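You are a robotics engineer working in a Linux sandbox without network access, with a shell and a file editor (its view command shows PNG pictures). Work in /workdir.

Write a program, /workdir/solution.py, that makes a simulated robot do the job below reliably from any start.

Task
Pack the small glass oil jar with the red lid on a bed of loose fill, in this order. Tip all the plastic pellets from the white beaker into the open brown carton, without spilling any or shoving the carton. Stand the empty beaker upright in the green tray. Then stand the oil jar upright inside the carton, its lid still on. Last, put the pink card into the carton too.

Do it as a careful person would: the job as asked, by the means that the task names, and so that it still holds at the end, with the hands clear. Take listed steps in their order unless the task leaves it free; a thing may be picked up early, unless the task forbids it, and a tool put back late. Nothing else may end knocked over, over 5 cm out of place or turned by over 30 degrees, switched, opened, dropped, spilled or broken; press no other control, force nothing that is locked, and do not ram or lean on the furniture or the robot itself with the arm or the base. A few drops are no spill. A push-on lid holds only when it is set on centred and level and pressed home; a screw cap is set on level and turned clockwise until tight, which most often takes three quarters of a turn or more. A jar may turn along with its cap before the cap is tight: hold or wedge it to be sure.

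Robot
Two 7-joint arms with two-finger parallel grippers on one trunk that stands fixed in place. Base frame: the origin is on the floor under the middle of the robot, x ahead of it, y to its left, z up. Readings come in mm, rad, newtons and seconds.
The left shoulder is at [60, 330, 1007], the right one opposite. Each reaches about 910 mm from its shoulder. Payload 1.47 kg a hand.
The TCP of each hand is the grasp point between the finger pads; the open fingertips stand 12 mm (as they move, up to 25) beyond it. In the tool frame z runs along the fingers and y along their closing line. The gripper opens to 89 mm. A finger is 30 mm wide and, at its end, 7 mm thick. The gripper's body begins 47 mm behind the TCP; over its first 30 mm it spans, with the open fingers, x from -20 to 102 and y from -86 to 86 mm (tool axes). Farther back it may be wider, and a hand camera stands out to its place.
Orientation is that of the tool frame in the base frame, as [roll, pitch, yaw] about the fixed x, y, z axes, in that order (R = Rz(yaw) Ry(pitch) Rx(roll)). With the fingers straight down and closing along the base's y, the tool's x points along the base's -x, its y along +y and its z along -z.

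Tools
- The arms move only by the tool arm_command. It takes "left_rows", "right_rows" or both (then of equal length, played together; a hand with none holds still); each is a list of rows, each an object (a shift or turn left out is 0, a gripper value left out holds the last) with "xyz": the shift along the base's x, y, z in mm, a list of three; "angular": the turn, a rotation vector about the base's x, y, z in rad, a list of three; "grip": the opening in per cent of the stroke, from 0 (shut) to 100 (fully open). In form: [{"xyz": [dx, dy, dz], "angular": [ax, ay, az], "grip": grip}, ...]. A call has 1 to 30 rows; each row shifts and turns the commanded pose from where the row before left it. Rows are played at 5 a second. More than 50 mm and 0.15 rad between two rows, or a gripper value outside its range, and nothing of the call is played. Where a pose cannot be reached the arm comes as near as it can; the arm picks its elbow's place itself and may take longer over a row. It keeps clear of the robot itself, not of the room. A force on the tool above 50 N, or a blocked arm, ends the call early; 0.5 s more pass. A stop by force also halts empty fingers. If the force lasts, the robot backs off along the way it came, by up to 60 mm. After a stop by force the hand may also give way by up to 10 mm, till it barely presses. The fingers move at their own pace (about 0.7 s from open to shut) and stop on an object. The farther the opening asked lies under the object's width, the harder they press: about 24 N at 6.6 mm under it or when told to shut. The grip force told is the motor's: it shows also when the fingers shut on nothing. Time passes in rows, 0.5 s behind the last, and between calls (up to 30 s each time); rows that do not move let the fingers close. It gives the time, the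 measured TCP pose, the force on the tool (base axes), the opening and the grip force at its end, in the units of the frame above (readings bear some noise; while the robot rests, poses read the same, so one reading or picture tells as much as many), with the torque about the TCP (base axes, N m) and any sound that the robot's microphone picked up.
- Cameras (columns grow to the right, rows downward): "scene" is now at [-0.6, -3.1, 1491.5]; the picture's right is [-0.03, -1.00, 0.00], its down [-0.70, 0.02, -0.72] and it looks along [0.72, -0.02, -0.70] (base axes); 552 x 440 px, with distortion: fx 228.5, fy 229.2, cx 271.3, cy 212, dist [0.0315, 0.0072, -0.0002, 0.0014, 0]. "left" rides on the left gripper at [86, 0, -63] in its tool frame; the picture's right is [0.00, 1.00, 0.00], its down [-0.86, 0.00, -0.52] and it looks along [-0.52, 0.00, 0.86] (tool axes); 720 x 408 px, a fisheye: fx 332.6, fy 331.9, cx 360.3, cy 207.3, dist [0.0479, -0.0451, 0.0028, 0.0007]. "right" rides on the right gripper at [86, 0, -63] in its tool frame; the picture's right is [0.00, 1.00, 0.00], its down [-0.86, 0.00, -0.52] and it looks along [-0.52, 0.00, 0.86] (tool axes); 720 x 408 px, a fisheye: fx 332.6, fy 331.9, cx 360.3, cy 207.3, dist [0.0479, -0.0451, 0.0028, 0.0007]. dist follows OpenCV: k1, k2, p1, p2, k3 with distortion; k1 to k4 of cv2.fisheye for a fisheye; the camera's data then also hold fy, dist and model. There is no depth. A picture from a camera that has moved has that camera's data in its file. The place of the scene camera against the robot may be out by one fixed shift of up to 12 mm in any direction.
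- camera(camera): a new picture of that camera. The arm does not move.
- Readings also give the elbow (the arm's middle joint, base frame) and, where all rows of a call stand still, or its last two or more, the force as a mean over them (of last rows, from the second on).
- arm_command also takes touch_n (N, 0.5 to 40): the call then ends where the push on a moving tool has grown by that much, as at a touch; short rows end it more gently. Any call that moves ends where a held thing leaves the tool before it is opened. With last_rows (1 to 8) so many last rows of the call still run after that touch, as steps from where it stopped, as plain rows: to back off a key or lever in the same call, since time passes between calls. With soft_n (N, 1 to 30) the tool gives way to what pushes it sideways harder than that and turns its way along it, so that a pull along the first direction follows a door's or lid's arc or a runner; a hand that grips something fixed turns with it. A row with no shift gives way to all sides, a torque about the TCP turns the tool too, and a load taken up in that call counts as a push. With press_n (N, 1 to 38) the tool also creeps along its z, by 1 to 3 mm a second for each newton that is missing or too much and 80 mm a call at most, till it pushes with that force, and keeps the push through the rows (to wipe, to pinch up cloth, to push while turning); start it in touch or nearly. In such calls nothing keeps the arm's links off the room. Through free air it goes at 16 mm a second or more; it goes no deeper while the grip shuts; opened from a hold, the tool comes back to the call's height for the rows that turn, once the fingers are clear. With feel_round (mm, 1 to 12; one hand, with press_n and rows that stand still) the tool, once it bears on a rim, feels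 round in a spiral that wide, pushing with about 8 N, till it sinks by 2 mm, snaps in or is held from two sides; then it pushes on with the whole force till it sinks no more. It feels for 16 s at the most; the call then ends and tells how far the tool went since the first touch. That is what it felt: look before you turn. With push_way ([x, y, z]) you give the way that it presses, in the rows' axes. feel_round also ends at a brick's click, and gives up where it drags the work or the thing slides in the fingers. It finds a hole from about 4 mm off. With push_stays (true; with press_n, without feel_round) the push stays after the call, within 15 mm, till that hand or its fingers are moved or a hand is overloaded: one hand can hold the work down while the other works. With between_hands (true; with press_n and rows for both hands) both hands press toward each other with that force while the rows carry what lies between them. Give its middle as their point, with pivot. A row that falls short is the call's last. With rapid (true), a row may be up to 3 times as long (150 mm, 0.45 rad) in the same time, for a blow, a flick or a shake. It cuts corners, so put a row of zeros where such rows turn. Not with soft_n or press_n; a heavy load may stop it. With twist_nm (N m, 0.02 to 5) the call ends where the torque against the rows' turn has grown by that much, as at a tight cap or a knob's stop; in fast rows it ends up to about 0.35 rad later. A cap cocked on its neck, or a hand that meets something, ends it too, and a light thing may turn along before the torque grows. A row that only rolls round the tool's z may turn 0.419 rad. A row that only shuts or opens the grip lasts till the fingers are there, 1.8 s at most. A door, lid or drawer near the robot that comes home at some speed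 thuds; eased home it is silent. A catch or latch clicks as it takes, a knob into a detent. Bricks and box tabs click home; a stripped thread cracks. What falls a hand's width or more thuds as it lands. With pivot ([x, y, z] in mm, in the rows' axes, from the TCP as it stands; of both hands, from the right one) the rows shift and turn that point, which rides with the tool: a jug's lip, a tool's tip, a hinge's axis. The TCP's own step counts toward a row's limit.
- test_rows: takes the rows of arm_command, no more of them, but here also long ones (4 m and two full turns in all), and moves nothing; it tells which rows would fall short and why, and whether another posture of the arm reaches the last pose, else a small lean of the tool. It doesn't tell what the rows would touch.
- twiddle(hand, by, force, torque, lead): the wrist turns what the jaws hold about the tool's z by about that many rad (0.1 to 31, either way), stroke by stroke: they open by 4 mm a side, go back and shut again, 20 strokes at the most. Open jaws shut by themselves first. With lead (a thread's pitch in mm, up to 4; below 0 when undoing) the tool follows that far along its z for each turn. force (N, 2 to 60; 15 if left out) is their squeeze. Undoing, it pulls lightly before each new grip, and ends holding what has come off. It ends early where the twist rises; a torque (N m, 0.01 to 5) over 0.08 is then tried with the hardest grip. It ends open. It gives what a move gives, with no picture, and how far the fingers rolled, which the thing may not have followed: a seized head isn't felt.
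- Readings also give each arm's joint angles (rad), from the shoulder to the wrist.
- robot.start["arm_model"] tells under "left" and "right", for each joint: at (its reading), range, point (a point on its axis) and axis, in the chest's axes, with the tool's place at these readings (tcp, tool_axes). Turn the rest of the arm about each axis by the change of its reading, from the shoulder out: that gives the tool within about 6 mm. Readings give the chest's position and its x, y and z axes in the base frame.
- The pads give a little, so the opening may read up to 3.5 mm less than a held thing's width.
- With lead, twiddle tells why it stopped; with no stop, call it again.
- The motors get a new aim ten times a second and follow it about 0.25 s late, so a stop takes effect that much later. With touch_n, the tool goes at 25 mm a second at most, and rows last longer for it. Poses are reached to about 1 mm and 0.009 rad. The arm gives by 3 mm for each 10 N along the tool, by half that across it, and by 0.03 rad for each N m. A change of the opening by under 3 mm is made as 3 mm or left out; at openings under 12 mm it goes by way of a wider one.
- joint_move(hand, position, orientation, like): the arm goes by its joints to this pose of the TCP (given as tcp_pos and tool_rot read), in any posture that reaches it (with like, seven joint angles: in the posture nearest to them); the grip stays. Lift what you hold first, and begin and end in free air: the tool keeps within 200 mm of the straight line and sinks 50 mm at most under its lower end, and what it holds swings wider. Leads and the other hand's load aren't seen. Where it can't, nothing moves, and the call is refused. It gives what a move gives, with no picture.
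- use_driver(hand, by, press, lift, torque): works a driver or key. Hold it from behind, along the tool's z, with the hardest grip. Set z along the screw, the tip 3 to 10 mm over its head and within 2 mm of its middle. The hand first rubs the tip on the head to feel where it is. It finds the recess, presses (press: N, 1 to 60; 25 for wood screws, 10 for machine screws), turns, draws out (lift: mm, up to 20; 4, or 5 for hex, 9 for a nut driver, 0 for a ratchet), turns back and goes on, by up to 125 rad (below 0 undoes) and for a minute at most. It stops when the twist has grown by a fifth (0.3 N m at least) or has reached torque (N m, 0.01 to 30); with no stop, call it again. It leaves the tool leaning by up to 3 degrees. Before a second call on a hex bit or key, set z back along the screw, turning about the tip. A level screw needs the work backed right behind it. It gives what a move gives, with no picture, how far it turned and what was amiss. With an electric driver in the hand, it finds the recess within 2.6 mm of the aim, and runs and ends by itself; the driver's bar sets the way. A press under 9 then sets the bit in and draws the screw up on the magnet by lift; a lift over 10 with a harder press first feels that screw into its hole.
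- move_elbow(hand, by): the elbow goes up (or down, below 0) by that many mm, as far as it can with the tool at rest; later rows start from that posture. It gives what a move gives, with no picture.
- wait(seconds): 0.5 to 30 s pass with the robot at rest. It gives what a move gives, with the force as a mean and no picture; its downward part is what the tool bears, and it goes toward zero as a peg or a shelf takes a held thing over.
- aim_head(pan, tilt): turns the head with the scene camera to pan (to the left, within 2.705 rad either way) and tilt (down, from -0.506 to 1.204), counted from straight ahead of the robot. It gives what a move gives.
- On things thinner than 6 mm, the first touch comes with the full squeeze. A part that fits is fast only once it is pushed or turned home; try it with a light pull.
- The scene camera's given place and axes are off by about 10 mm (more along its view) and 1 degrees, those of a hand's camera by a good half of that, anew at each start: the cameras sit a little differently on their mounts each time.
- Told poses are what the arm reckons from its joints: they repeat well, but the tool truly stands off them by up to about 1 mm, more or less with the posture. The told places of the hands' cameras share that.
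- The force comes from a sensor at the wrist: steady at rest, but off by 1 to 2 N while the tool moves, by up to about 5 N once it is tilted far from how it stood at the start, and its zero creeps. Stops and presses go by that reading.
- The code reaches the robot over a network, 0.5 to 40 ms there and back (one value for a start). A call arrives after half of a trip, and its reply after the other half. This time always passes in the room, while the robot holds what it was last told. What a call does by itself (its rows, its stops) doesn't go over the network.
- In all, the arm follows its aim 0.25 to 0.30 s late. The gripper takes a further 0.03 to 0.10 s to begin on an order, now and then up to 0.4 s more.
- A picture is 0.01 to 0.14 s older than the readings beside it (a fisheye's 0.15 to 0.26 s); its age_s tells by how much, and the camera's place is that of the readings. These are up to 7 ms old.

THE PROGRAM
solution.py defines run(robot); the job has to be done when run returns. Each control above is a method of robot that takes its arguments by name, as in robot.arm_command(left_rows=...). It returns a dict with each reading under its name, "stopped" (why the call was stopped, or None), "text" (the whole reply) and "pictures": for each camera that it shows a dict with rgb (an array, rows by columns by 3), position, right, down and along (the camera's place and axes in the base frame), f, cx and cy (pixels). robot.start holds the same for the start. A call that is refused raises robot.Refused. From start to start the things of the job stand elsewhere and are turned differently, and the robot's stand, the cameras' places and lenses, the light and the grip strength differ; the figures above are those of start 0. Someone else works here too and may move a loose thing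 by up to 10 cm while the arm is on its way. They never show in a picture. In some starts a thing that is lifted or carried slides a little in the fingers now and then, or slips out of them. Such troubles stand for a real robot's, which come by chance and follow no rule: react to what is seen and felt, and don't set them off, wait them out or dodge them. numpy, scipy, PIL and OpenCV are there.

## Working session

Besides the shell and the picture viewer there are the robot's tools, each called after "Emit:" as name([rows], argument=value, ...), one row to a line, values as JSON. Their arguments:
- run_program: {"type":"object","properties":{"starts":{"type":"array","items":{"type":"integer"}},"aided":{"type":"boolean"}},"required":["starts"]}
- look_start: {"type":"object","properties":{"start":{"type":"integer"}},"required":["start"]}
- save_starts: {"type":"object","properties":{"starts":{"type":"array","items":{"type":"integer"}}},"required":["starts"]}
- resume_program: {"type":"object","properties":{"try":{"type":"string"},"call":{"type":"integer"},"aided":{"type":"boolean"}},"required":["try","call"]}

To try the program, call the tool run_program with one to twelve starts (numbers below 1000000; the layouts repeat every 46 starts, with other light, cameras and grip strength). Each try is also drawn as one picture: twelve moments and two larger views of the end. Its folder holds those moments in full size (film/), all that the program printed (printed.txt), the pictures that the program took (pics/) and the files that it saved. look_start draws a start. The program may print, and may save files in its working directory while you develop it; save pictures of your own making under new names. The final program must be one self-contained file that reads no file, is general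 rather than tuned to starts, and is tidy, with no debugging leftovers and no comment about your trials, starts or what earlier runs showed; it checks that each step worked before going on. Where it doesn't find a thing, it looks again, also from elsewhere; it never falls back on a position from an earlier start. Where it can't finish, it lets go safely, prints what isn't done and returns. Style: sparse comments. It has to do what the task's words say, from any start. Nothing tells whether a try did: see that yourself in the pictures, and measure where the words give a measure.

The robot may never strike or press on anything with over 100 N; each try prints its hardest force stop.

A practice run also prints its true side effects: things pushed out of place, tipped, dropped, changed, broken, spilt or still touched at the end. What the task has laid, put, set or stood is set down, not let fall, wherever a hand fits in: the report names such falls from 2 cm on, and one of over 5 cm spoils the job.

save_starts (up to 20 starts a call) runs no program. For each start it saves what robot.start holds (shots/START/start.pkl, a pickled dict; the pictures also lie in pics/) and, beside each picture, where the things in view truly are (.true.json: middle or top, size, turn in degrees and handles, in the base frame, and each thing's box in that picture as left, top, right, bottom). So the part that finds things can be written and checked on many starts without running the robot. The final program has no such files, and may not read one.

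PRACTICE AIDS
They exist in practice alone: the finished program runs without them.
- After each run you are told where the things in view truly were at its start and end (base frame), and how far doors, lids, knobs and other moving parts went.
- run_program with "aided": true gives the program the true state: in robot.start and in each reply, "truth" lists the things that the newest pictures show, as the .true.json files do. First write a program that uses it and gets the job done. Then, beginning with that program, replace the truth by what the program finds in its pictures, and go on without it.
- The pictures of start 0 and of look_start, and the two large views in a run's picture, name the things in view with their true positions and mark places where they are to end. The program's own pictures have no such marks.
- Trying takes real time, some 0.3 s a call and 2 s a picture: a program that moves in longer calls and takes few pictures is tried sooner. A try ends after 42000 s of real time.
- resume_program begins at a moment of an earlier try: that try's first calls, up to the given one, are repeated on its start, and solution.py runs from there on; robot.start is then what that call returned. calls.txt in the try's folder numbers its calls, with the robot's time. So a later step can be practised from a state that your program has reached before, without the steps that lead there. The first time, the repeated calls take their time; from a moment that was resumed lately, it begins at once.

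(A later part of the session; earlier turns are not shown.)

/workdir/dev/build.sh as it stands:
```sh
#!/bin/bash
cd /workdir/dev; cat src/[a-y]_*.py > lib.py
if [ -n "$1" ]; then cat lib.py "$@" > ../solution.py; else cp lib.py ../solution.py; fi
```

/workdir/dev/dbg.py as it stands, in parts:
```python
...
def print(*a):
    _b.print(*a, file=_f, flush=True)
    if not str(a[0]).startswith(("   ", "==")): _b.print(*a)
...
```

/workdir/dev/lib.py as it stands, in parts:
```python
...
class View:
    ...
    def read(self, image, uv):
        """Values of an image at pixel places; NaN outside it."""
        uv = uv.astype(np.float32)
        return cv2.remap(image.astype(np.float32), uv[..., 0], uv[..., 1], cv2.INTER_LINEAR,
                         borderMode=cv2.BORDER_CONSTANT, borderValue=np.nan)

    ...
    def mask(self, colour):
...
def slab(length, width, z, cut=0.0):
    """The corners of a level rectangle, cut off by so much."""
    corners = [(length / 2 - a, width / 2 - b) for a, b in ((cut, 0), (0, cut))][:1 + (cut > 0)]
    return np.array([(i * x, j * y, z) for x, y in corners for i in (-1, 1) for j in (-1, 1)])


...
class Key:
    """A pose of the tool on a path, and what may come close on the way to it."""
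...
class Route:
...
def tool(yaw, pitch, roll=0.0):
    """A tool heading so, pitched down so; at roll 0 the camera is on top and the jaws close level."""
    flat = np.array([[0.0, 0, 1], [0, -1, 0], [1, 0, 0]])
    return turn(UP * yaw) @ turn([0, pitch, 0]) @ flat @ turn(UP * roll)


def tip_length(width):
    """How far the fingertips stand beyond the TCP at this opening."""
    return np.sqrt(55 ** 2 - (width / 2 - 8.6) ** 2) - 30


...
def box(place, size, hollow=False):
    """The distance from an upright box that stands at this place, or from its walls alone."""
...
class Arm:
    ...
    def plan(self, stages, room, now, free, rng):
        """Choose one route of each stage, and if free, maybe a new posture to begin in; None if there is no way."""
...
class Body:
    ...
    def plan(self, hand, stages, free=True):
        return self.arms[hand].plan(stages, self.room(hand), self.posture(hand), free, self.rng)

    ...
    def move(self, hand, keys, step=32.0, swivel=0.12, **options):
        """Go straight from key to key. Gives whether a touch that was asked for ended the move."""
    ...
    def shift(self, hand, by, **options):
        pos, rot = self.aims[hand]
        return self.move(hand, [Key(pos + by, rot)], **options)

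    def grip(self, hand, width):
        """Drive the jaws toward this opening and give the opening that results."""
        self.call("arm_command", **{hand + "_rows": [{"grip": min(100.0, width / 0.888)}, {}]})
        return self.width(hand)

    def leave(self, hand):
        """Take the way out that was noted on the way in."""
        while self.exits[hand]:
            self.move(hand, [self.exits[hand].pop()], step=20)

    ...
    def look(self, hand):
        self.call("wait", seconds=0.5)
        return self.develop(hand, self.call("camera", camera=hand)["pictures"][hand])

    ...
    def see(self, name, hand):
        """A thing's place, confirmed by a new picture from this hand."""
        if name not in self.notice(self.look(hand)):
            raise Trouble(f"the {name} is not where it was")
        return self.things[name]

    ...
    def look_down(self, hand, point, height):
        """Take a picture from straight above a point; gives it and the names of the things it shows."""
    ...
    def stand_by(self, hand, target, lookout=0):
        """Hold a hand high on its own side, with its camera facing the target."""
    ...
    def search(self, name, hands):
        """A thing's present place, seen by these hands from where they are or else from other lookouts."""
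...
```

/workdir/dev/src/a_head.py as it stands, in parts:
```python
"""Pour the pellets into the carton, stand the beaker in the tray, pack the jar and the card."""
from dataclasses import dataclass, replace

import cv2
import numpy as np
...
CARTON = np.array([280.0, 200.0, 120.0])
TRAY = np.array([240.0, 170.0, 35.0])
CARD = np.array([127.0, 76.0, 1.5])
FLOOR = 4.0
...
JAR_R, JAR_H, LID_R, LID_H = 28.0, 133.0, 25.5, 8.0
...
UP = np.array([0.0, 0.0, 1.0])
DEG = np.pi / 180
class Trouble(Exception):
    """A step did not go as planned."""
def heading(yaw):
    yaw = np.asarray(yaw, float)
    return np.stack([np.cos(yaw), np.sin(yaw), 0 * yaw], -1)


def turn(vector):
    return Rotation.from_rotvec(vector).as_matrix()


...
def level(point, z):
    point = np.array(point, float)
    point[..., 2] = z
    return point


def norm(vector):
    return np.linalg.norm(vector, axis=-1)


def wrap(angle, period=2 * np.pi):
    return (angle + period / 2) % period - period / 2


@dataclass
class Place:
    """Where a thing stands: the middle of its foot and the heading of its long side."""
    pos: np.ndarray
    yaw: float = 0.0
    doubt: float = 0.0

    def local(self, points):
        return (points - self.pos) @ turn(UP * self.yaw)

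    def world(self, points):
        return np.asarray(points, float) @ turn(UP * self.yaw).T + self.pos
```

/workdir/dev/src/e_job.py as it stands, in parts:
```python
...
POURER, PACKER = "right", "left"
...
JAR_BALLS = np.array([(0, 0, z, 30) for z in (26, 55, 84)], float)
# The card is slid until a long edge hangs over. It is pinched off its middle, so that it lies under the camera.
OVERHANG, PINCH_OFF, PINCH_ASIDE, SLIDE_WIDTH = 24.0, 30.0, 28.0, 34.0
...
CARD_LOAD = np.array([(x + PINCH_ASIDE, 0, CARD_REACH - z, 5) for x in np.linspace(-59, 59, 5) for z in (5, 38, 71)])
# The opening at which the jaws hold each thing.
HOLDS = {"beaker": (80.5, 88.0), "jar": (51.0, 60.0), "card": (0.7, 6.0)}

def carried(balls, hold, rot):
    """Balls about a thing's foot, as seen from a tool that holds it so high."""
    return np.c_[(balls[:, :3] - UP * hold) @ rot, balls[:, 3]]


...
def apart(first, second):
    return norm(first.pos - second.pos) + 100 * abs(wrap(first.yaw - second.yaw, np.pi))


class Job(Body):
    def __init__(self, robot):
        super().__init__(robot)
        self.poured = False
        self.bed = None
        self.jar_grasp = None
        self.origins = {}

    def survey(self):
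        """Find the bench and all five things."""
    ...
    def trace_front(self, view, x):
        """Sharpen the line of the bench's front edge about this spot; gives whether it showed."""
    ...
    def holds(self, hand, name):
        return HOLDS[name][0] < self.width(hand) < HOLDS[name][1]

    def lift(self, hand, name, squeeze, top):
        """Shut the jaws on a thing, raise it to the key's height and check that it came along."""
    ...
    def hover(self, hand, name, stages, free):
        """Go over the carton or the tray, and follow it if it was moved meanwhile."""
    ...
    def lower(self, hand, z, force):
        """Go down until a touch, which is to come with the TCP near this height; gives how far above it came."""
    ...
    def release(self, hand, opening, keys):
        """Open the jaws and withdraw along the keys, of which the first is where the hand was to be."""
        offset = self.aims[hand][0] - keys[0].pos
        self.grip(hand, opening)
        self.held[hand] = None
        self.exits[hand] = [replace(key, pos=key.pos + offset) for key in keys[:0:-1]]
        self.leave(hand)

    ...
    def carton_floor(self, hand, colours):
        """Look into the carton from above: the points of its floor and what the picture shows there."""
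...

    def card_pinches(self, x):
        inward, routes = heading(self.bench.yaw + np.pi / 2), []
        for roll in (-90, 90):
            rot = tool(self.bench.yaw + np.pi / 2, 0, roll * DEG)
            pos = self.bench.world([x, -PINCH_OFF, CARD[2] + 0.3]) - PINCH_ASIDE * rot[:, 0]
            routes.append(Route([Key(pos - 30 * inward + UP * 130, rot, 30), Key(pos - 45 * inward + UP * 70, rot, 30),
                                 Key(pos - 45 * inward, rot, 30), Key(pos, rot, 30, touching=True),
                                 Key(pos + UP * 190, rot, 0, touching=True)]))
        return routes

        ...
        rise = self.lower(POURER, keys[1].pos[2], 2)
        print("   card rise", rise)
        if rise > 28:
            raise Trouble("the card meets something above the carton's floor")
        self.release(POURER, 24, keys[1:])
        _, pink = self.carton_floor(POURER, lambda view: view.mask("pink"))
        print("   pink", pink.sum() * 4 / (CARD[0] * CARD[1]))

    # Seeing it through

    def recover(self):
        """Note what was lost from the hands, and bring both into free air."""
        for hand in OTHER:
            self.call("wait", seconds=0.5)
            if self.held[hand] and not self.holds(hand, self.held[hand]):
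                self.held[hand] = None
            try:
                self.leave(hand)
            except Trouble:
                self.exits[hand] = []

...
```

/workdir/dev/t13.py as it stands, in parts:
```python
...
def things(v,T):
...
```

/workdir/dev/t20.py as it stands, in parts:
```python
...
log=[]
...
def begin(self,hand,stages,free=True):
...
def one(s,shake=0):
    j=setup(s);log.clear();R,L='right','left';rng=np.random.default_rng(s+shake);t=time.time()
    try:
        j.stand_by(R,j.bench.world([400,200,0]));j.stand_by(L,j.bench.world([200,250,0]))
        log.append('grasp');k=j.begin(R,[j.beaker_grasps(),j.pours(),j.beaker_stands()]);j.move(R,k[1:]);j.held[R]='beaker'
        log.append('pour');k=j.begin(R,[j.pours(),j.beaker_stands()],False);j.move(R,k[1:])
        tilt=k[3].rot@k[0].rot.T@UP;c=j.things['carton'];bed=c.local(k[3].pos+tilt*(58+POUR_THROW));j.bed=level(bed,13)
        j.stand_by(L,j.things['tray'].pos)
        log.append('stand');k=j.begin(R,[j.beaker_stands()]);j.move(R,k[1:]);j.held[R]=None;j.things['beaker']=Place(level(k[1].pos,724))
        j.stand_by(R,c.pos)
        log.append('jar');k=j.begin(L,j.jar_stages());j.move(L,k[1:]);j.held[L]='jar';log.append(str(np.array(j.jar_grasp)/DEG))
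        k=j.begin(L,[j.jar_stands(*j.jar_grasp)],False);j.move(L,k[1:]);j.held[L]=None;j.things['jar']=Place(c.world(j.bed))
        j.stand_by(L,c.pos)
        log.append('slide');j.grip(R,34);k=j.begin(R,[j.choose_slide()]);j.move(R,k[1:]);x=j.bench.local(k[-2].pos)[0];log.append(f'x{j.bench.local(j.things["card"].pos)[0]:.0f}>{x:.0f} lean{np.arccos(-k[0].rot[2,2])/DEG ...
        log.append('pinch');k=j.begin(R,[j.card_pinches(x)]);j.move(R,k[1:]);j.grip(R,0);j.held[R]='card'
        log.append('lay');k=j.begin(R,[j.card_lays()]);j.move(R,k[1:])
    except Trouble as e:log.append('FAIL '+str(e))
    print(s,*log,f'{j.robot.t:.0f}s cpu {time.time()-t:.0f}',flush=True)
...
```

```bash
cd /workdir/dev; python - <<'E'
s=open('src/e_job.py').read()
a=s.index('# The card is slid until a long edge');b=s.index('# The opening at which')
s=s[:a]+'''# The card is slid until its middle lies this far inside the bench's edge.
CARD_REST = 12.0
'''+s[b:]
a=s.index('    def card_pinches(self, x):');b=s.index('    # Seeing it through')
s=s[:a]+'''    def card_pinches(self, card):
        """Ways to take the card by its faces where it hangs over, near the end away from the hand's camera."""
        inward, pinches = heading(self.bench.yaw + np.pi / 2), []
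        for side, roll, skew in product(range(4), (-90, 90), (0, 15, 30)):
            reach, span = CARD[side % 2], CARD[1 - side % 2]
            square = tool(card.yaw + side * np.pi / 2, 0, roll * DEG)
            rot = square @ turn([0, skew * DEG, 0])
            way = rot[:, 2]
            if min(square[:, 2] @ inward, way @ inward) < 0.4:
                continue
            middle = card.pos + UP * (CARD[2] + 0.3)
            edge = middle - square @ (span / 2 - 24, 0, reach / 2)
            free = -6 - self.bench.local(edge + np.outer((-15, 15), rot[:, 0]))[:, 1].max()
            depth = min(28, free / (way @ inward))
            if depth < 10:
                continue
            pos = edge + (depth - tip_length(0)) * way
            face = [(x, 0, z) for x in np.linspace(-1, 1, 5) * (span / 2 - 4) for z in np.linspace(-1, 1, 4) * (reach / 2 - 4)]
            load = np.c_[(middle + face @ square.T - pos) @ rot, np.full(len(face), 4)]
            near = pos - (depth + 25) * way
            keys = [Key(near + 15 * way + UP * 130, rot, 30), Key(near + UP * 70, rot, 30), Key(near, rot, 30),
                    Key(pos, rot, 30, touching=True), Key(pos + UP * 190, rot, 0, touching=True)]
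            far = (middle + square[:, 2] * reach / 2 - pos) @ rot
            pinches.append(Pinch(keys, (28 - depth) / 50, (reach, span, roll, skew), far, load))
        return pinches

    def card_lays(self, pinch):
        """Ways to set the card on its far edge, leaning so that it lies down on the carton's free floor."""
        carton, jar, routes = self.things["carton"], self.things["jar"], []
        reach, span, roll, skew = pinch.kind
        for x, y, yaw in product(np.arange(-110, 111, 22), np.arange(-72, 73, 24), carton.yaw + np.arange(12) * np.pi / 6):
            foot = carton.world([x, y, FLOOR])
            flat = Place(foot - reach / 2 * heading(yaw), yaw)
            if (np.any(abs(carton.local(flat.world(slab(reach, span, 0)))[:, :2]) > CARTON[:2] / 2 - 14)
                    or box(flat, (reach, span, 1))(level(jar.pos, foot[2])) < JAR_R + 16):
                continue
            for height in (58, 70) if reach < span else (75, 95, 112):
                rot = tool(yaw, np.arcsin(height / reach), roll * DEG) @ turn([0, skew * DEG, 0])
                pos = foot - rot @ pinch.far
                back = pos - 18 * heading(yaw)
                routes.append(Route([Key(pos + UP * 170, rot, 0, pinch.load), Key(pos, rot, 24, pinch.load, ("bench",)),
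                                     Key(back, rot, 24, skip=("bench",)), Key(back + UP * 170, rot, 24, skip=("bench",))],
                                    (height - 58) / 80))
        return routes

    def choose_pinch(self, card):
        """The best pinch of a card that lies so, its cost including the laying down; None if there is none."""
        pinches = []
        for pinch in self.card_pinches(card):
            if pinch.kind not in self.lay_costs:
                self.lay_costs[pinch.kind] = (self.plan(POURER, [self.card_lays(pinch)]) or [np.inf])[0]
            pinches.append(replace(pinch, cost=pinch.cost + self.lay_costs[pinch.kind]))
        best = self.plan(POURER, [[pinch for pinch in pinches if pinch.cost < np.inf]])
        return best and replace(best[3][0], cost=best[0])

    def card_paths(self):
        """Paths of the card's middle to the bench's edge with their costs, best first."""
        card, bench = self.things["card"], self.bench
        walls = [box(self.things["carton"], CARTON), box(self.things["tray"], TRAY)]
        corners = card.world(slab(*(CARD - 4)[:2], 1)) - card.pos
        rim = np.linspace(corners[[0, 1, 3, 2]], corners[[1, 3, 2, 0]], 8).reshape(-1, 3)
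        start_x, start_y, _ = bench.local(card.pos)
        paths = []
        for x in np.r_[start_x, np.arange(150, 700, 25)]:
            vias = [(start_x, start_y), (x, start_y)] + list(product(start_x + np.arange(-80, 81, 40), (25, 60, 110, 160)))
            for via in vias:
                path = np.array([card.pos, bench.world([*via, 0]), bench.world([x, CARD_REST, 0])])
                swept = np.linspace(path[:-1], path[1:], 14, axis=1).reshape(-1, 1, 3) + rim
                gaps = np.min([wall(swept).min(1) for wall in walls], 0)
                if gaps.min() > min(gaps[0] - 1, 5):
                    paths.append((norm(np.diff(path, axis=0)).sum() / 300 + np.maximum(0, 1 - gaps / 25).mean(), path))
        return sorted(paths, key=lambda entry: entry[0])

    def card_slides(self, path):
        """Ways for the shut fingertips to take the card along that path, pressing on its inner half."""
        routes = []
        for along, twist, lean in product((0, -18, 18), np.arange(8) * np.pi / 4, (0, -22, 22)):
            offset = turn(UP * self.bench.yaw) @ (along, 15, 0)
            rot = tool(self.bench.yaw + twist, (90 + lean) * DEG)
            tips = self.things["card"].local(path[0] + offset + slab(30, 14, 0) @ tool(self.bench.yaw + twist, np.pi / 2).T)
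            if np.all(abs(tips[:, :2]) < CARD[:2] / 2 - 3):
                reach = offset + UP * CARD[2] - rot @ (-15 * np.sign(lean), 0, tip_length(0))
                keys = [Key(spot + reach, rot, 0, skip=("bench",)) for spot in path]
                high, low, end = (replace(keys[i], pos=keys[i].pos + UP * z) for i, z in ((0, 150), (0, 35), (-1, 150)))
                routes.append(Route([high, low, *keys, end], abs(along) / 150 + abs(lean) / 80))
        return routes

    def choose_slide(self):
        """The slides along the best path that ends where the card can be pinched."""
        pinches, best, least, tries = {}, None, np.inf, 0
        for cost, path in self.card_paths():
            if cost + 1.0 > least or tries > 25:
                break
            goal = tuple(path[-1])
            if goal not in pinches:
                short = path[-1] + 4 * heading(self.bench.yaw + np.pi / 2)
                pinches[goal] = self.choose_pinch(Place(short, self.things["card"].yaw))
            if pinches[goal] and cost + pinches[goal].cost + 0.25 < least:
                routes = self.card_slides(path)
                slide, tries = self.plan(POURER, [routes]), tries + 1
                if slide and cost + pinches[goal].cost + slide[0] < least:
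                    best, least = routes, cost + pinches[goal].cost + slide[0]
        if not best:
            raise Trouble("there is no way to slide the card to the edge")
        return best

    def slide_card(self):
        self.grip(POURER, 0)
        planned = self.things["card"]
        keys = self.begin(POURER, [self.choose_slide()])
        self.exits[POURER] = keys[:1]
        self.move(POURER, keys[1:2], step=20)
        self.move(POURER, [replace(keys[2], pos=keys[2].pos + UP * 8)], step=8)
        if apart(self.see("card", POURER), planned) > 10:
            raise Trouble("the card was moved")
        if not self.shift(POURER, -UP * 16, step=1.2, touch_n=3):
            raise Trouble("the fingers did not feel the card")
        self.shift(POURER, -UP * 2.5, step=1)
        z = self.aims[POURER][0][2]
        self.exits[POURER] = []
        try:
            self.move(POURER, [replace(key, pos=level(key.pos, z)) for key in keys[3:-1]], step=5)
        finally:
            pos, rot = self.aims[POURER]
            self.exits[POURER] = [Key(pos + UP * 150, rot), Key(pos + UP * 15, rot)]
        self.leave(POURER)

    def card_at_edge(self):
        """Look at the card and the edge; gives the pinch for it if it can be pinched there."""
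        x = self.bench.local(self.things["card"].pos)[0]
        view, seen = self.look_down(POURER, self.bench.world([x, 45, 0]), 320)
        if "card" not in seen or not self.trace_front(view, x):
            raise Trouble("the card or the bench's edge does not show")
        card = self.things["card"]
        print("   card", self.bench.local(card.pos), wrap(card.yaw - self.bench.yaw, np.pi) / DEG)
        return self.choose_pinch(card)

    def take_card(self):
        self.stand_by(PACKER, self.things["carton"].pos)
        self.search("card", [POURER, PACKER])
        self.lay_costs = {}
        for _ in range(5):
            self.pinch = self.card_at_edge()
            if self.pinch:
                break
            self.slide_card()
        else:
            raise Trouble("the card does not follow the fingers")
        print("   pinch", self.pinch.kind, self.pinch.far, self.pinch.cost)
        self.grip(POURER, 30)
        planned = self.things["card"]
        keys = self.begin(POURER, [[self.pinch]])
        if apart(self.see("card", POURER), planned) > 12:
            raise Trouble("the card was moved")
        self.exits[POURER] = keys[:3]
        self.move(POURER, keys[1:3], step=20)
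        if self.move(POURER, keys[3:4], step=4, touch_n=5):
            raise Trouble("the fingers met something before the card")
        self.lift(POURER, "card", 0, keys[-1])

    def pack_card(self):
        if not self.held[POURER]:
            self.take_card()
        self.look(POURER)
        keys = self.hover(POURER, "carton", lambda: [self.card_lays(self.pinch)], True)
        self.look(POURER)
        if not self.holds(POURER, "card"):
            raise Trouble("the card slipped out")
        rise = self.lower(POURER, keys[1].pos[2], 2)
        print("   card rise", rise)
        if rise > 28:
            raise Trouble("the card meets something above the carton's floor")
        self.release(POURER, 24, keys[1:])
        _, pink = self.carton_floor(POURER, lambda view: view.mask("pink"))
        print("   pink", pink.sum() * 4 / (CARD[0] * CARD[1]))

'''+s[b:]
s=s.replace('''def carried(balls''','''@dataclass
class Pinch(Route):
    """A way to take the card: its reach, span, roll and skew, and its far edge and its bulk in the tool's axes."""
    kind: tuple = ()
    far: np.ndarray = None
    load: np.ndarray = None


def carried(balls''')
s=s.replace('''        self.jar_grasp = None
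''','''        self.jar_grasp = None
        self.pinch = None
        self.lay_costs = {}
''')
open('src/e_job.py','w').write(s)
s=open('src/a_head.py').read()
s=s.replace("from dataclasses import dataclass, replace\n","from dataclasses import dataclass, replace\nfrom itertools import product\n")
open('src/a_head.py','w').write(s)
s=open('t20.py').read()
a=s.index("        log.append('slide')");b=s.index("    except Trouble")
s=s[:a]+'''        log.append('slide');j.grip(R,0);c0=j.things['card'];k=j.begin(R,[j.choose_slide()]);j.move(R,k[1:]);c1=Place(c0.pos+level(k[-2].pos-k[2].pos,0)+4*heading(45*DEG),c0.yaw)
        log.append(f'{j.bench.local(c0.pos)[:2].round()}>{j.bench.local(c1.pos)[0]:.0f} th{wrap(c0.yaw-j.bench.yaw,np.pi)/DEG:.0f} lean{np.arccos(min(1,-k[0].rot[2,2]))/DEG:.0f}')
        p=j.choose_pinch(c1);log.append(f'pinch{p.kind[0]:.0f},{p.kind[2]},{p.kind[3]}');k=j.begin(R,[[p]]);j.move(R,k[1:]);j.grip(R,0);j.held[R]='card'
        log.append('lay');k=j.begin(R,[j.card_lays(p)]);j.move(R,k[1:]);log.append(f'h{(k[1].rot@turn([0,-p.kind[3]*DEG,0]))[2,2]*-p.kind[0]:.0f}')
'''+s[b:]
open('t20.py','w').write(s)
E
./build.sh; (python t20.py "range(0,46,2)" > a.txt &  python t20.py "range(1,46,2)" > b.txt; wait); sort -n a.txt b.txt | sed 's/grasp //;s/  */ /g' | cut -c1-200
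```

```text
0 0.8/33j pour 0.4/29 stand 0.2/22 jar 0.2/25 [ 90. 180.] 0.1/28 slide 0.1/48 [450. 38.]>450 th4 lean0 pinch76,-90,0 1.6/32 lay 1.3/15j h70 94s cpu 12
1 0.8/29j pour 0.4/29 stand 0.2/22 jar 0.2/25 [70. 0.] 0.1/28 slide 0.3/25 [307. 65.]>350 th-90 lean0 pinch127,-90,0 2.2/40j lay 1.3/21j h112 94s cpu 18
2 1.0/25j pour 0.5/30 stand 0.2/23 jar 0.6/23j [ 70. 180.] 0.1/27 slide 0.1/99 [396. 92.]>396 th8 lean0 pinch76,90,0 1.9/32j lay 0.7/18 h70 98s cpu 12
3 0.8/33j pour 0.4/33 stand 0.2/22 jar 0.4/25j [ 90. 180.] 0.1/28 slide 0.1/37 [342. 41.]>475 th-24 lean0 pinch76,-90,0 2.1/33j lay 1.4/14j h70 96s cpu 14
4 0.8/33j pour 0.3/32 stand 0.2/23 jar 0.5/25j [ 70. 180.] 0.1/27 slide 0.1/50 [531. 97.]>531 th78 lean0 pinch127,90,0 1.9/40j lay 1.0/21 h112 97s cpu 12
5 1.9/25j pour 1.4/15 stand 0.2/22 jar 0.3/25 [90. 0.] 0.1/28 slide 0.1/37 [442. 68.]>475 th43 lean0 pinch127,-90,30 2.3/34j lay 1.5/20j h112 101s cpu 13
6 0.8/26 pour 0.4/30 stand 0.2/24 jar 0.1/25 [ 90. 180.] 0.0/28 slide 0.1/33 [352. 70.]>375 th73 lean0 pinch127,-90,30 1.6/45 lay 1.4/20j h112 90s cpu 13
7 0.8/25j pour 0.3/28 stand 0.2/24 jar 0.2/25 [90. 0.] 0.1/27 slide 0.1/51 [487. 59.]>450 th29 lean0 pinch76,90,0 2.0/30j lay 1.2/14 h70 87s cpu 13
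8 1.2/33j pour 0.7/31 stand 0.2/22 jar 0.2/25 [ 90. 180.] 0.1/28 slide 0.1/46 [279. 70.]>425 th60 lean0 pinch127,-90,30 2.1/43j lay 1.4/20j h112 92s cpu 16
9 0.8/33j pour 0.3/30 stand 0.1/24 jar 0.2/25 [70. 0.] 0.1/27 slide 0.1/48 [407. 58.]>407 th-62 lean0 pinch127,-90,0 1.4/33 lay 1.1/23 h112 95s cpu 15
10 1.7/25j pour 1.2/33 stand 0.2/22 jar 0.3/24 [90. 0.] 0.1/28 slide 0.1/46 [331. 44.]>331 th0 lean0 pinch76,-90,0 1.7/31j lay 0.9/18j h70 91s cpu 11
11 1.7/27j pour 1.2/16 stand 0.2/24 jar 0.1/25 [ 90. 180.] 0.0/28 slide 0.1/35 [307. 65.]>307 th-90 lean0 pinch127,-90,30 2.1/42j lay 1.4/20j h112 93s cpu 13
12 0.8/29j pour 0.3/28 stand 0.2/23 jar 0.2/25 [ 90. 180.] 0.1/28 slide 0.1/48 [409. 66.]>409 th20 lean0 pinch76,90,0 1.9/33j lay 0.8/17 h70 95s cpu 10
13 0.7/33j pour 0.3/29 stand 0.1/24 jar 0.2/25 [ 90. 180.] 0.1/28 slide 0.1/39 [423. 86.]>450 th-6 lean0 pinch76,-90,0 2.3/32j lay 1.4/14j h70 91s cpu 13
14 0.8/28j pour 0.3/30 stand 0.2/24 jar 0.2/25 [70. 0.] 0.1/28 slide 0.1/46 [353. 49.]>353 th82 lean0 pinch127,-90,30 1.5/45 lay 1.3/20j h112 96s cpu 13
15 1.6/33j pour 1.1/32 stand 0.2/23 jar 0.3/25 [70. 0.] 0.1/28 slide 0.1/50 [401. 61.]>401 th62 lean0 pinch127,-90,30 2.2/43j lay 1.4/20j h112 98s cpu 14
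16 0.9/33j pour 0.4/25 stand 0.2/24 jar 0.2/25 [ 90. 180.] 0.1/27 slide 0.1/53 [437. 49.]>437 th20 lean0 pinch76,90,0 2.0/33j lay 1.1/17j h70 93s cpu 12
17 0.8/33j pour 0.3/29 stand 0.1/24 jar 0.2/25 [90. 0.] 0.1/28 slide 0.1/54 [354. 9.]>354 th-42 lean0 pinch127,90,15 1.7/23 lay 1.1/20 h112 91s cpu 12
18 0.8/33j pour 0.3/29 stand 0.2/24 jar 0.2/25 [70. 0.] 0.1/28 slide 0.1/44 [433. 58.]>433 th21 lean0 pinch76,90,0 2.1/33j lay 1.2/14 h70 92s cpu 10
19 0.8/33j pour 0.3/32 stand 0.1/24 jar 0.2/25 [ 90. 180.] 0.1/28 slide 0.2/36 [272. 159.]>272 th-85 lean0 pinch127,-90,30 2.0/40j lay 1.4/20j h112 99s cpu 14
20 0.8/33j pour 0.3/29 stand 0.2/24 jar 0.2/25 [70. 0.] 0.1/28 slide 0.1/40 [368. 61.]>368 th-87 lean0 pinch127,-90,0 1.8/43j lay 1.1/24j h112 91s cpu 12
21 0.8/33j pour 0.3/28 stand 0.1/24 jar 0.4/25j [ 90. 180.] 0.1/28 slide 0.1/39 [431. 68.]>431 th-53 lean0 pinch127,90,15 1.8/39j lay 1.1/20 h112 92s cpu 14
22 0.7/33j pour 0.3/28 stand 0.1/24 jar 0.2/25 [90. 0.] 0.1/28 slide 0.2/51 [391. 215.]>391 th-3 lean0 pinch76,-90,0 2.0/31j lay 1.4/14j h70 92s cpu 12
23 0.8/29j pour 0.3/28 stand 0.2/23 jar 0.2/25 [70. 0.] 0.1/27 slide 0.4/34 [306. 65.]>350 th-90 lean22 pinch127,-90,0 1.5/44 lay 1.3/21j h112 96s cpu 21
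24 1.6/33j pour 1.0/25 stand 0.2/22 jar 0.2/25 [ 90. 180.] 0.1/28 slide 0.1/69 [246. 51.]>246 th-30 lean0 pinch127,90,30 2.2/28j lay 1.7/16j h112 90s cpu 15
25 0.9/25j pour 0.4/29 stand 0.2/23 jar 0.1/25 [ 90. 180.] 0.1/28 slide 0.1/55 [407. 50.]>407 th26 lean0 pinch76,90,0 1.6/33 lay 1.1/16j h70 91s cpu 12
26 0.8/33j pour 0.3/30 stand 0.1/24 jar 0.2/25 [90. 0.] 0.0/28 slide 0.1/56 [358. 73.]>358 th-90 lean0 pinch127,-90,0 2.1/44j lay 1.1/24j h112 93s cpu 13
27 0.4/32 pour 0.3/30 stand 0.1/24 jar 0.7/18 [50. 0.] 0.2/22 slide 0.1/36 [199. 63.]>300 th75 lean0 pinch127,-90,30 2.1/45j lay 1.4/20j h112 86s cpu 15
28 0.6/32 pour 0.4/28 stand 0.2/23 jar 0.2/25 [90. 0.] 0.1/28 slide 0.1/62 [341. 151.]>341 th-83 lean0 pinch127,-90,30 1.3/39 lay 1.3/20j h112 86s cpu 15
29 0.8/33j pour 0.3/29 stand 0.2/24 jar 0.2/25 [ 90. 180.] 0.1/28 slide 0.4/50 [366. 245.]>425 th10 lean22 pinch76,90,0 1.9/33j lay 0.7/18 h70 97s cpu 17
30 0.7/33j pour 0.3/28 stand 0.2/23 jar 0.2/25 [70. 0.] 0.1/28 slide 0.1/99 [353. 67.]>353 th-4 lean0 pinch76,-90,0 2.5/32 lay 1.7/12j h70 91s cpu 12
31 0.8/33j pour 0.3/30 stand 0.1/24 jar 0.2/25 [70. 0.] 0.1/28 slide 0.1/39 [341. 40.]>341 th79 lean0 pinch127,-90,30 2.0/45j lay 1.4/20j h112 94s cpu 14
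32 0.8/32j pour 0.3/30 stand 0.2/24 jar 0.5/25j [90. 0.] 0.1/28 slide 0.1/45 [366. 68.]>366 th88 lean0 pinch127,-90,15 1.9/44j lay 1.2/22j h112 95s cpu 12
33 0.8/29j pour 0.3/32 stand 0.1/24 jar 0.2/25 [ 90. 180.] 0.1/27 slide 0.2/31 [307. 65.]>350 th-90 lean0 pinch127,-90,15 1.9/44j lay 1.3/20 h112 93s cpu 12
34 1.3/33j pour 0.9/27 stand 0.2/23 jar 0.5/25j [ 90. 180.] 0.2/28 slide 0.1/87 [264. 32.]>300 th12 lean0 pinch76,90,0 3.1/33j lay 1.7/12j h70 91s cpu 13
35 0.8/33j pour 0.3/30 stand 0.1/24 jar 0.2/25 [90. 0.] 0.1/28 slide 0.1/36 [334. 119.]>334 th83 lean0 pinch127,-90,0 2.3/33j lay 1.2/20 h112 95s cpu 13
36 1.7/29j pour 1.2/15 stand 0.1/24 jar 0.2/25 [ 90. 180.] 0.1/28 slide 0.1/37 [480. 48.]>480 th18 lean0 pinch76,90,0 2.1/33j lay 1.3/17j h70 95s cpu 12
37 0.8/33j pour 0.3/31 stand 0.1/24 jar 0.1/25 [90. 0.] 0.0/28 slide 0.1/48 [348. 44.]>348 th15 lean0 pinch76,90,0 1.7/33 lay 0.7/18 h70 94s cpu 12
38 0.8/33j pour 0.3/32 stand 0.2/24 jar 0.1/25 [90. 0.] 0.0/27 slide 0.1/47 [429. 39.]>475 th-23 lean0 pinch76,-90,0 1.9/33j lay 1.1/17j h70 93s cpu 13
39 1.1/33j pour 0.7/30 stand 0.2/23 jar 0.2/25 [ 90. 180.] 0.1/29 slide 0.1/43 [470. 48.]>470 th6 lean0 pinch76,-90,0 1.8/32 lay 1.2/19j h70 90s cpu 11
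40 1.1/27j pour 0.6/29 stand 0.2/23 jar 0.2/25 [70. 0.] 0.1/27 slide 0.1/39 [150. 82.]>250 th11 lean0 pinch76,90,0 3.0/31j lay 1.1/19j h70 96s cpu 13
41 1.0/29j pour 0.5/27 stand 0.1/24 jar 0.2/25 [90. 0.] 0.0/28 slide 0.3/52j [205. -12.]>205 th20 lean0 pinch76,90,0 2.4/33j lay 1.4/14j h70 98s cpu 13
42 1.4/28j pour 1.0/22 stand 0.1/24 jar 0.2/25 [ 90. 180.] 0.1/28 slide 0.1/33 [307. 65.]>307 th-90 lean0 pinch127,-90,30 1.3/42 lay 1.4/20j h112 89s cpu 14
43 1.2/33j pour 0.7/29 stand 0.2/23 jar 0.2/25 [90. 0.] 0.1/27 slide 0.1/39 [461. 56.]>461 th10 lean0 pinch76,90,0 2.5/33j lay 1.7/12j h70 93s cpu 12
44 0.8/27j pour 0.3/32 stand 0.2/24 jar 0.2/25 [90. 0.] 0.1/28 slide 0.1/45 [307. 15.]>307 th-90 lean0 pinch127,-90,30 2.0/42j lay 1.4/20j h112 92s cpu 14
45 0.8/29j pour 0.3/31 stand 0.1/24 jar 0.2/25 [70. 0.] 0.0/28 slide 0.5/58 [367. 246.]>400 th9 lean22 pinch76,90,0 2.0/33j lay 1.2/14 h70 95s cpu 16
```

```bash
cd /workdir/dev; ./build.sh dbg.py; cat > sum.sh <<'E'
#!/bin/bash
# summary of a try
for d in /workdir/runs/$1_start*; do echo "--- $(basename $d)"; grep -E "${2:-MOVED|INHAND|rise|bed|pink|^[a-z]|   card|text|JM|pinch|side|stop}" $d/dbg.txt | grep -v "TOUCH" | cut -c1-${3:-150}; done
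E
chmod +x sum.sh
```

```text
(no output)
```

Emit:
run_program(starts=[1,3,4,5,6,7], aided=true)

```text
start 1: the program ran to its end; ended at 304 s after 178 calls; force stops 0; side effects: none; picture: runs/020_start1/film.png
truly, at the start (base frame, mm): pellet beaker middle [666.0, 28.0, 785.0], turned 16.0 degrees; packing carton middle [469.0, 206.0, 780.0], turned -122.0 degrees; tray middle [784.0, -252.0, 737.0], turned 102.0 degrees; oil jar middle [741.0, 369.0, 782.0], turned -30.0 degrees; lot card middle [509.0, -14.0, 721.0], turned -135.0 degrees
truly, at the end (base frame, mm): pellet beaker middle [785.0, -249.0, 789.0], turned -24.0 degrees; packing carton middle [469.0, 206.0, 780.0], turned -122.0 degrees; tray middle [784.0, -252.0, 737.0], turned 102.0 degrees; oil jar middle [495.0, 255.0, 798.0], turned -13.0 degrees; lot card middle [448.0, 143.0, 726.0], turned 148.0 degrees; lid middle [495.0, 255.0, 865.0], turned -13.0 degrees; brass contact middle [742.0, 134.0, 727.0], turned -142.0 degrees
pack_card: the right arm did not reach its posture: None
pack_card: the right arm did not reach its posture: None
pack_card: the right arm did not reach its posture: None
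Done.

start 3: the program ran to its end; ended at 242 s after 141 calls; force stops 0; side effects: lot card was let fall 2 cm into its place; picture: runs/020_start3/film.png
truly, at the start (base frame, mm): pellet beaker middle [629.0, -59.0, 785.0], turned 101.0 degrees; packing carton middle [532.0, 117.0, 780.0], turned -138.0 degrees; tray middle [759.0, -356.0, 737.0], turned 154.0 degrees; oil jar middle [652.0, 349.0, 782.0], turned -125.0 degrees; lot card middle [482.0, -162.0, 721.0], turned 111.0 degrees
truly, at the end (base frame, mm): pellet beaker middle [764.0, -357.0, 789.0], turned 47.0 degrees; packing carton middle [532.0, 117.0, 780.0], turned -138.0 degrees; tray middle [759.0, -356.0, 737.0], turned 154.0 degrees; oil jar middle [577.0, 166.0, 798.0], turned -143.0 degrees; lot card middle [514.0, 110.0, 733.0], turned 149.0 degrees; lid middle [577.0, 166.0, 864.0], turned -143.0 degrees; brass contact middle [707.0, 28.0, 727.0], turned -142.0 degrees; brass contact middle [767.0, 217.0, 727.0], turned 102.0 degrees; brass contact middle [792.0, 28.0, 727.0], turned -135.0 degrees; brass contact middle [757.0, -63.0, 727.0], turned -134.0 degrees; brass contact middle [794.0, 256.0, 727.0], turned -54.0 degrees; work lamp plug middle [641.0, 490.0, 860.0], turned 45.0 degrees; brass contact middle [836.0, 218.0, 727.0], turned 50.0 degrees; brass contact middle [857.0, 176.0, 727.0], turned -7.0 degrees
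pack_card: joint_move was refused: it found no way there; nothing moved
Done.

start 4: the program ran to its end; ended at 238 s after 132 calls; force stops 0; side effects: none; picture: runs/020_start4/film.png
truly, at the start (base frame, mm): pellet beaker middle [639.0, 34.0, 785.0], turned 103.0 degrees; packing carton middle [475.0, 205.0, 780.0], turned -116.0 degrees; tray middle [854.0, -317.0, 737.0], turned 45.0 degrees; oil jar middle [631.0, 500.0, 782.0], turned 22.0 degrees; lot card middle [690.0, -150.0, 721.0], turned -147.0 degrees
truly, at the end (base frame, mm): pellet beaker middle [858.0, -314.0, 789.0], turned 46.0 degrees; packing carton middle [475.0, 205.0, 780.0], turned -116.0 degrees; tray middle [854.0, -317.0, 737.0], turned 45.0 degrees; oil jar middle [493.0, 263.0, 798.0], turned -3.0 degrees; lot card middle [446.0, 159.0, 726.0], turned -57.0 degrees; lid middle [492.0, 263.0, 865.0], turned -3.0 degrees; brass contact middle [742.0, 134.0, 727.0], turned -142.0 degrees
Done.

start 5: the program ran to its end; ended at 238 s after 138 calls; force stops 0; side effects: none; picture: runs/020_start5/film.png
truly, at the start (base frame, mm): pellet beaker middle [679.0, -45.0, 785.0], turned -58.0 degrees; packing carton middle [436.0, 22.0, 780.0], turned -51.0 degrees; tray middle [793.0, -315.0, 737.0], turned 158.0 degrees; oil jar middle [733.0, 329.0, 782.0], turned -83.0 degrees; lot card middle [607.0, -178.0, 721.0], turned -2.0 degrees
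truly, at the end (base frame, mm): pellet beaker middle [796.0, -313.0, 789.0], turned -107.0 degrees; packing carton middle [436.0, 22.0, 780.0], turned -51.0 degrees; tray middle [793.0, -315.0, 737.0], turned 158.0 degrees; oil jar middle [475.0, -27.0, 798.0], turned -122.0 degrees; lot card middle [381.0, 89.0, 731.0], turned 42.0 degrees; lid middle [475.0, -26.0, 865.0], turned -122.0 degrees; brass contact middle [742.0, 64.0, 727.0], turned -142.0 degrees
Done.

start 6: the program ran to its end; ended at 238 s after 133 calls; force stops 0; side effects: lot card was dropped, not set down; lot card was let fall 7 cm into its place; picture: runs/020_start6/film.png
truly, at the start (base frame, mm): pellet beaker middle [629.0, -230.0, 785.0], turned 172.0 degrees; packing carton middle [407.0, 84.0, 780.0], turned -97.0 degrees; tray middle [860.0, -455.0, 737.0], turned -67.0 degrees; oil jar middle [535.0, 286.0, 782.0], turned -33.0 degrees; lot card middle [509.0, -148.0, 721.0], turned -152.0 degrees; lid middle [535.0, 286.0, 849.0], turned -33.0 degrees
truly, at the end (base frame, mm): pellet beaker middle [869.0, -448.0, 789.0], turned 96.0 degrees; packing carton middle [407.0, 84.0, 780.0], turned -97.0 degrees; tray middle [860.0, -455.0, 737.0], turned -67.0 degrees; oil jar middle [420.0, 154.0, 798.0], turned -54.0 degrees; lot card middle [386.0, 32.0, 732.0], turned 104.0 degrees; lid middle [421.0, 155.0, 864.0], turned -54.0 degrees; brass contact middle [707.0, 28.0, 727.0], turned -142.0 degrees
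Done.

start 7: the program ran to its end; ended at 233 s after 136 calls; force stops 0; side effects: none; picture: runs/020_start7/film.png
truly, at the start (base frame, mm): pellet beaker middle [639.0, -54.0, 785.0], turned -141.0 degrees; packing carton middle [462.0, 202.0, 780.0], turned -137.0 degrees; tray middle [782.0, -317.0, 737.0], turned 117.0 degrees; oil jar middle [650.0, 313.0, 782.0], turned -121.0 degrees; lot card middle [597.0, -181.0, 721.0], turned 164.0 degrees
truly, at the end (base frame, mm): pellet beaker middle [785.0, -320.0, 789.0], turned -173.0 degrees; packing carton middle [462.0, 202.0, 780.0], turned -137.0 degrees; tray middle [782.0, -317.0, 737.0], turned 117.0 degrees; oil jar middle [518.0, 247.0, 798.0], turned -129.0 degrees; lot card middle [418.0, 182.0, 732.0], turned 136.0 degrees; lid middle [518.0, 247.0, 864.0], turned -129.0 degrees; work lamp plug middle [677.0, 526.0, 860.0], turned 45.0 degrees; brass contact middle [742.0, 64.0, 727.0], turned -142.0 degrees
Done.
```

```bash
cd /workdir/dev; ./sum.sh 020 "" 200
```

```text
--- 020_start1
   side 0.27 63.6109329734926
   INHAND 25 beaker [-5.5  0.5  6.1] tilt 0 tooltilt -12 0 w 83.6
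   bed 0.91740704 [58.  6.  9.] 9003.238
   INHAND 74 jar [-15.3   1.5  32.9] tilt 0 tooltilt -70 0 w 55.7
   INHAND 81 jar [-14.3  -0.8  33.2] tilt 0 tooltilt -70 0 w 55.7
   INHAND 85 jar [-15.8   1.4  31.3] tilt 0 tooltilt -70 0 w 75.9
   jar rise 1.8999999999999773 lean 1.4511800077067145
   card [312.9  64.2   0. ] 89.94589971162651
   MOVED 104 arm_command card [-25. -40.   0.] to [484. -54. 721.] tilt 0 yaw -135.0
   card [323.4  18.    0. ] -89.28291505794049
   pinch (np.float64(127.0), np.float64(76.0), -90, 30) [-51.4  -0.  113.3] 1.7218426415773038
   JM 113 right from [-0.59, 1.08, 0.89, 1.96, -1.12, -0.1, -1.68] like [-0.82, 1.16, 0.55, 2.25, -1.83, -1.03, -1.62] got [-1.8, 1.94, 0.99, 2.61, -0.78, 0.42, -3.03] t: 206.7
left_tcp_pos: [367.8, 325.0, 1132.2]
left_tool_rot: [-3.142, -0.178, 2.276]
left_force: [0.2, -0.4, -0.6]
left_ft_torque: [0.08, 0.04, 0.0]
left_gripper_width: 75.9
left_grasp_force: 0.2
left
pack_card: the right arm did not reach its posture: None
   card [323.2  17.1   0. ] 89.97935078829465
   pinch (np.float64(127.0), np.float64(76.0), -90, 30) [-51.4  -0.  113.3] 1.6876215699251111
   JM 127 right from [-0.77, 1.06, 0.8, 2.08, -1.31, -0.31, -1.56] like [-0.81, 1.16, 0.55, 2.26, -1.81, -1.04, -1.63] got [-1.79, 1.93, 0.99, 2.61, -0.78, 0.4, -3.02] t: 227.0
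left_tcp_pos: [367.8, 325.1, 1132.2]
left_tool_rot: [3.14, -0.178, 2.276]
left_force: [0.5, 0.5, -0.2]
left_ft_torque: [-0.06, 0.08, 0.03]
left_gripper_width: 75.9
left_grasp_force: 0.0
left_
pack_card: the right arm did not reach its posture: None
   card [323.4  17.2   0. ] 89.77205529030859
   pinch (np.float64(127.0), np.float64(76.0), -90, 30) [-51.4  -0.  113.3] 1.7300134142203287
   JM 141 right from [-0.85, 1.1, 0.87, 2.1, -1.3, -0.24, -1.6] like [-0.93, 1.23, 0.65, 2.25, -1.91, -0.92, -1.58] got [-1.84, 1.99, 0.97, 2.6, -0.88, 0.45, -2.95] t: 246.1
left_tcp_pos: [367.8, 325.2, 1132.2]
left_tool_rot: [-3.142, -0.178, 2.276]
left_force: [0.3, 0.4, 0.0]
left_ft_torque: [-0.05, 0.05, 0.02]
left_gripper_width: 75.9
left_grasp_force: 0.1
left
pack_card: the right arm did not reach its posture: None
   card [323.5  17.    0. ] 89.87185442773999
   pinch (np.float64(127.0), np.float64(76.0), -90, 15) [-19.3  -0.  122.6] 1.7572746116535383
   INHAND 160 card [-3.2 -0.1 61. ] tilt 0 tooltilt 0 90 w 2.4
   card rise 0.43181091795202065
   INHAND 173 card [-3.  -5.8 60.9] tilt 57 tooltilt -58 28 w 24.0
   MOVED 174 arm_command card [-7.  4. -5.] to [458. 136. 773.] tilt 50 yaw 148.0
   MOVED 175 arm_command card [-10.   7. -47.] to [448. 143. 726.] tilt 0 yaw 148.0
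   pink 0.6390340894374223
--- 020_start3
   side 0.65 111.37804179847079
   INHAND 25 beaker [-6.9 -0.   6.1] tilt 0 tooltilt -12 0 w 84.4
   bed 0.9184274 [64.  4.  9.] 9502.203
   INHAND 73 jar [-0.4  0.3 36. ] tilt 0 tooltilt -90 0 w 55.2
   INHAND 84 jar [ 0.6 -1.7 34.7] tilt 1 tooltilt -90 0 w 76.0
   jar rise 1.5 lean 1.490693667493276
   card [345.8  40.1   0. ] -23.515662652891514
   MOVED 103 arm_command card [ 66. -99.   0.] to [ 548. -261.  721.] tilt 0 yaw 112.0
   card [462.9  15.2   0. ] -24.265596516304754
   pinch (np.float64(76.0), np.float64(127.0), -90, 0) [39.5 -0.  74.6] 1.2468640687676147
   INHAND 118 card [40.8  0.2 38.5] tilt 0 tooltilt 0 90 w 2.4
pack_card: joint_move was refused: it found no way there; nothing moved
   card rise 5.5058253478282495
   INHAND 136 card [ 43.5 -10.   33. ] tilt 48 tooltilt -67 23 w 24.0
   MOVED 137 arm_command card [-9.  0. -9.] to [518. 119. 755.] tilt 32 yaw 156.0
   MOVED 138 arm_command card [ -4.  -9. -22.] to [514. 110. 733.] tilt 8 yaw 149.0
   pink 0.8215027487826357
--- 020_start4
   side 0.32 61.61940777125597
   INHAND 24 beaker [-5.7  0.4  6. ] tilt 0 tooltilt -12 0 w 83.1
   bed 0.9165762 [66.  6.  9.] 9057.094
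   INHAND 73 jar [13.6  0.  35. ] tilt 0 tooltilt -70 0 w 55.2
   INHAND 84 jar [15.8  1.8 32.5] tilt 1 tooltilt -70 0 w 75.9
   jar rise 2.7999999999999545 lean 2.2859646521356654
   card [532.7  96.3   0. ] 77.55738175094413
   MOVED 103 arm_command card [-52. -55.   0.] to [ 638. -205.  721.] tilt 0 yaw -147.0
   card [535.   17.2   0. ] 77.7085042099786
   pinch (np.float64(127.0), np.float64(76.0), 90, 0) [ 14.    0.  123.3] 1.1760416008884294
   INHAND 116 card [14.1 -0.7 61. ] tilt 0 tooltilt 0 -90 w 2.4
   card rise 1.8422892449041228
   INHAND 127 card [13.9  6.9 60.4] tilt 57 tooltilt -62 -28 w 24.0
   MOVED 128 arm_command card [ 3. -5. -5.] to [440. 169. 773.] tilt 49 yaw -57.0
   MOVED 129 arm_command card [  6. -10. -47.] to [446. 159. 726.] tilt 0 yaw -57.0
   pink 0.8265183057915458
--- 020_start5
   side 0.64 112.61940777125602
   INHAND 24 beaker [-6.3  0.2  5.4] tilt 0 tooltilt -12 0 w 83.2
   bed 0.8596416 [64. -2.  9.] 8134.086
   INHAND 73 jar [-1.2  0.5 35.9] tilt 0 tooltilt -90 0 w 55.6
   jar rise 1.7000000000000455 lean 0.7084742983226893
   card [441.9  67.3   0. ] 42.847578807195845
   MOVED 103 arm_command card [-29. -40.   0.] to [ 578. -218.  721.] tilt 0 yaw -2.0
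   card [450.4  19.1   0. ] 42.964038534871044
   pinch (np.float64(127.0), np.float64(76.0), -90, 30) [-51.4  -0.  116.2] 2.041448499517005
   INHAND 117 card [-18.9  -0.   61.1] tilt 0 tooltilt 0 90 w 2.4
   card rise 0.617891651333025
   INHAND 133 card [-19.1  -6.   61.2] tilt 56 tooltilt -50 28 w 24.0
   MOVED 134 arm_command card [-5. -4. -5.] to [416.  94. 773.] tilt 49 yaw 39.0
   MOVED 135 arm_command card [-35.  -5. -42.] to [381.  89. 731.] tilt 176 yaw 42.0
   pink 1.0021700489535847
--- 020_start6
   side 0.33 116.98378853914956
   INHAND 24 beaker [-6.4 -0.5  5.6] tilt 0 tooltilt -12 0 w 84.5
   bed 0.8462174 [70. -6.  9.] 8498.77
   INHAND 71 jar [ 1.2 -0.4 36.4] tilt 0 tooltilt -90 0 w 55.7
   INHAND 82 jar [ 1.3  0.5 33.7] tilt 1 tooltilt -90 0 w 76.2
   jar rise 0.7999999999999545 lean 0.36099497011854337
   card [337.6  69.2   0. ] 72.87872816701378
   MOVED 101 arm_command card [-11. -61.   0.] to [ 498. -209.  721.] tilt 0 yaw -152.0
   card [374.5  18.4   0. ] 72.71813069219512
   pinch (np.float64(127.0), np.float64(76.0), -90, 30) [-51.4  -0.  113.3] 1.567338463064166
   INHAND 115 card [-18.8   0.2  56.6] tilt 0 tooltilt 0 90 w 2.6
   card rise -1.792095147496184
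   INHAND 128 card [-19.1  -6.   56.6] tilt 56 tooltilt -50 28 w 24.0
   MOVED 129 arm_command card [ 0.  7. -5.] to [397.  21. 772.] tilt 49 yaw 83.0
   MOVED 130 arm_command card [-11.  11. -40.] to [386.  32. 732.] tilt 6 yaw 104.0
   pink 0.8028837125725238
--- 020_start7
   side 0.14 103.6226894079119
   INHAND 26 beaker [-6.4 -0.5  4.1] tilt 0 tooltilt -12 0 w 84.8
   INHAND 37 beaker [-4.4 -1.1  5.9] tilt 131 tooltilt 8 48 w 83.2
   bed 0.8753505 [70. -2.  9.] 8256.953
   INHAND 72 jar [-0.2 -0.2 35.3] tilt 0 tooltilt -90 0 w 55.6
   jar rise 0.6000000000000227 lean 1.8858881175454394
   card [490.4  58.5   0. ] 28.6473547705928
   MOVED 102 arm_command card [-54.  -1.   0.] to [ 543. -182.  721.] tilt 0 yaw 164.0
   card [453.9  17.5   0. ] 29.858711177436113
   pinch (np.float64(76.0), np.float64(127.0), 90, 0) [39.5  0.  75.3] 1.1236427558827677
   INHAND 117 card [38.4 -0.8 38.8] tilt 0 tooltilt 0 -90 w 2.4
   INHAND 123 card [38.2  0.5 41.7] tilt 75 tooltilt -62 -15 w 2.4
   card rise 6.506161880788227
   INHAND 131 card [45.4  5.3 45.5] tilt 37 tooltilt -67 -23 w 24.0
   MOVED 132 arm_command card [-35. -15. -23.] to [437. 187. 733.] tilt 9 yaw 125.0
   MOVED 133 arm_command card [-19.  -5.  -1.] to [418. 182. 732.] tilt 5 yaw 136.0
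   pink 0.7722286346094074
```

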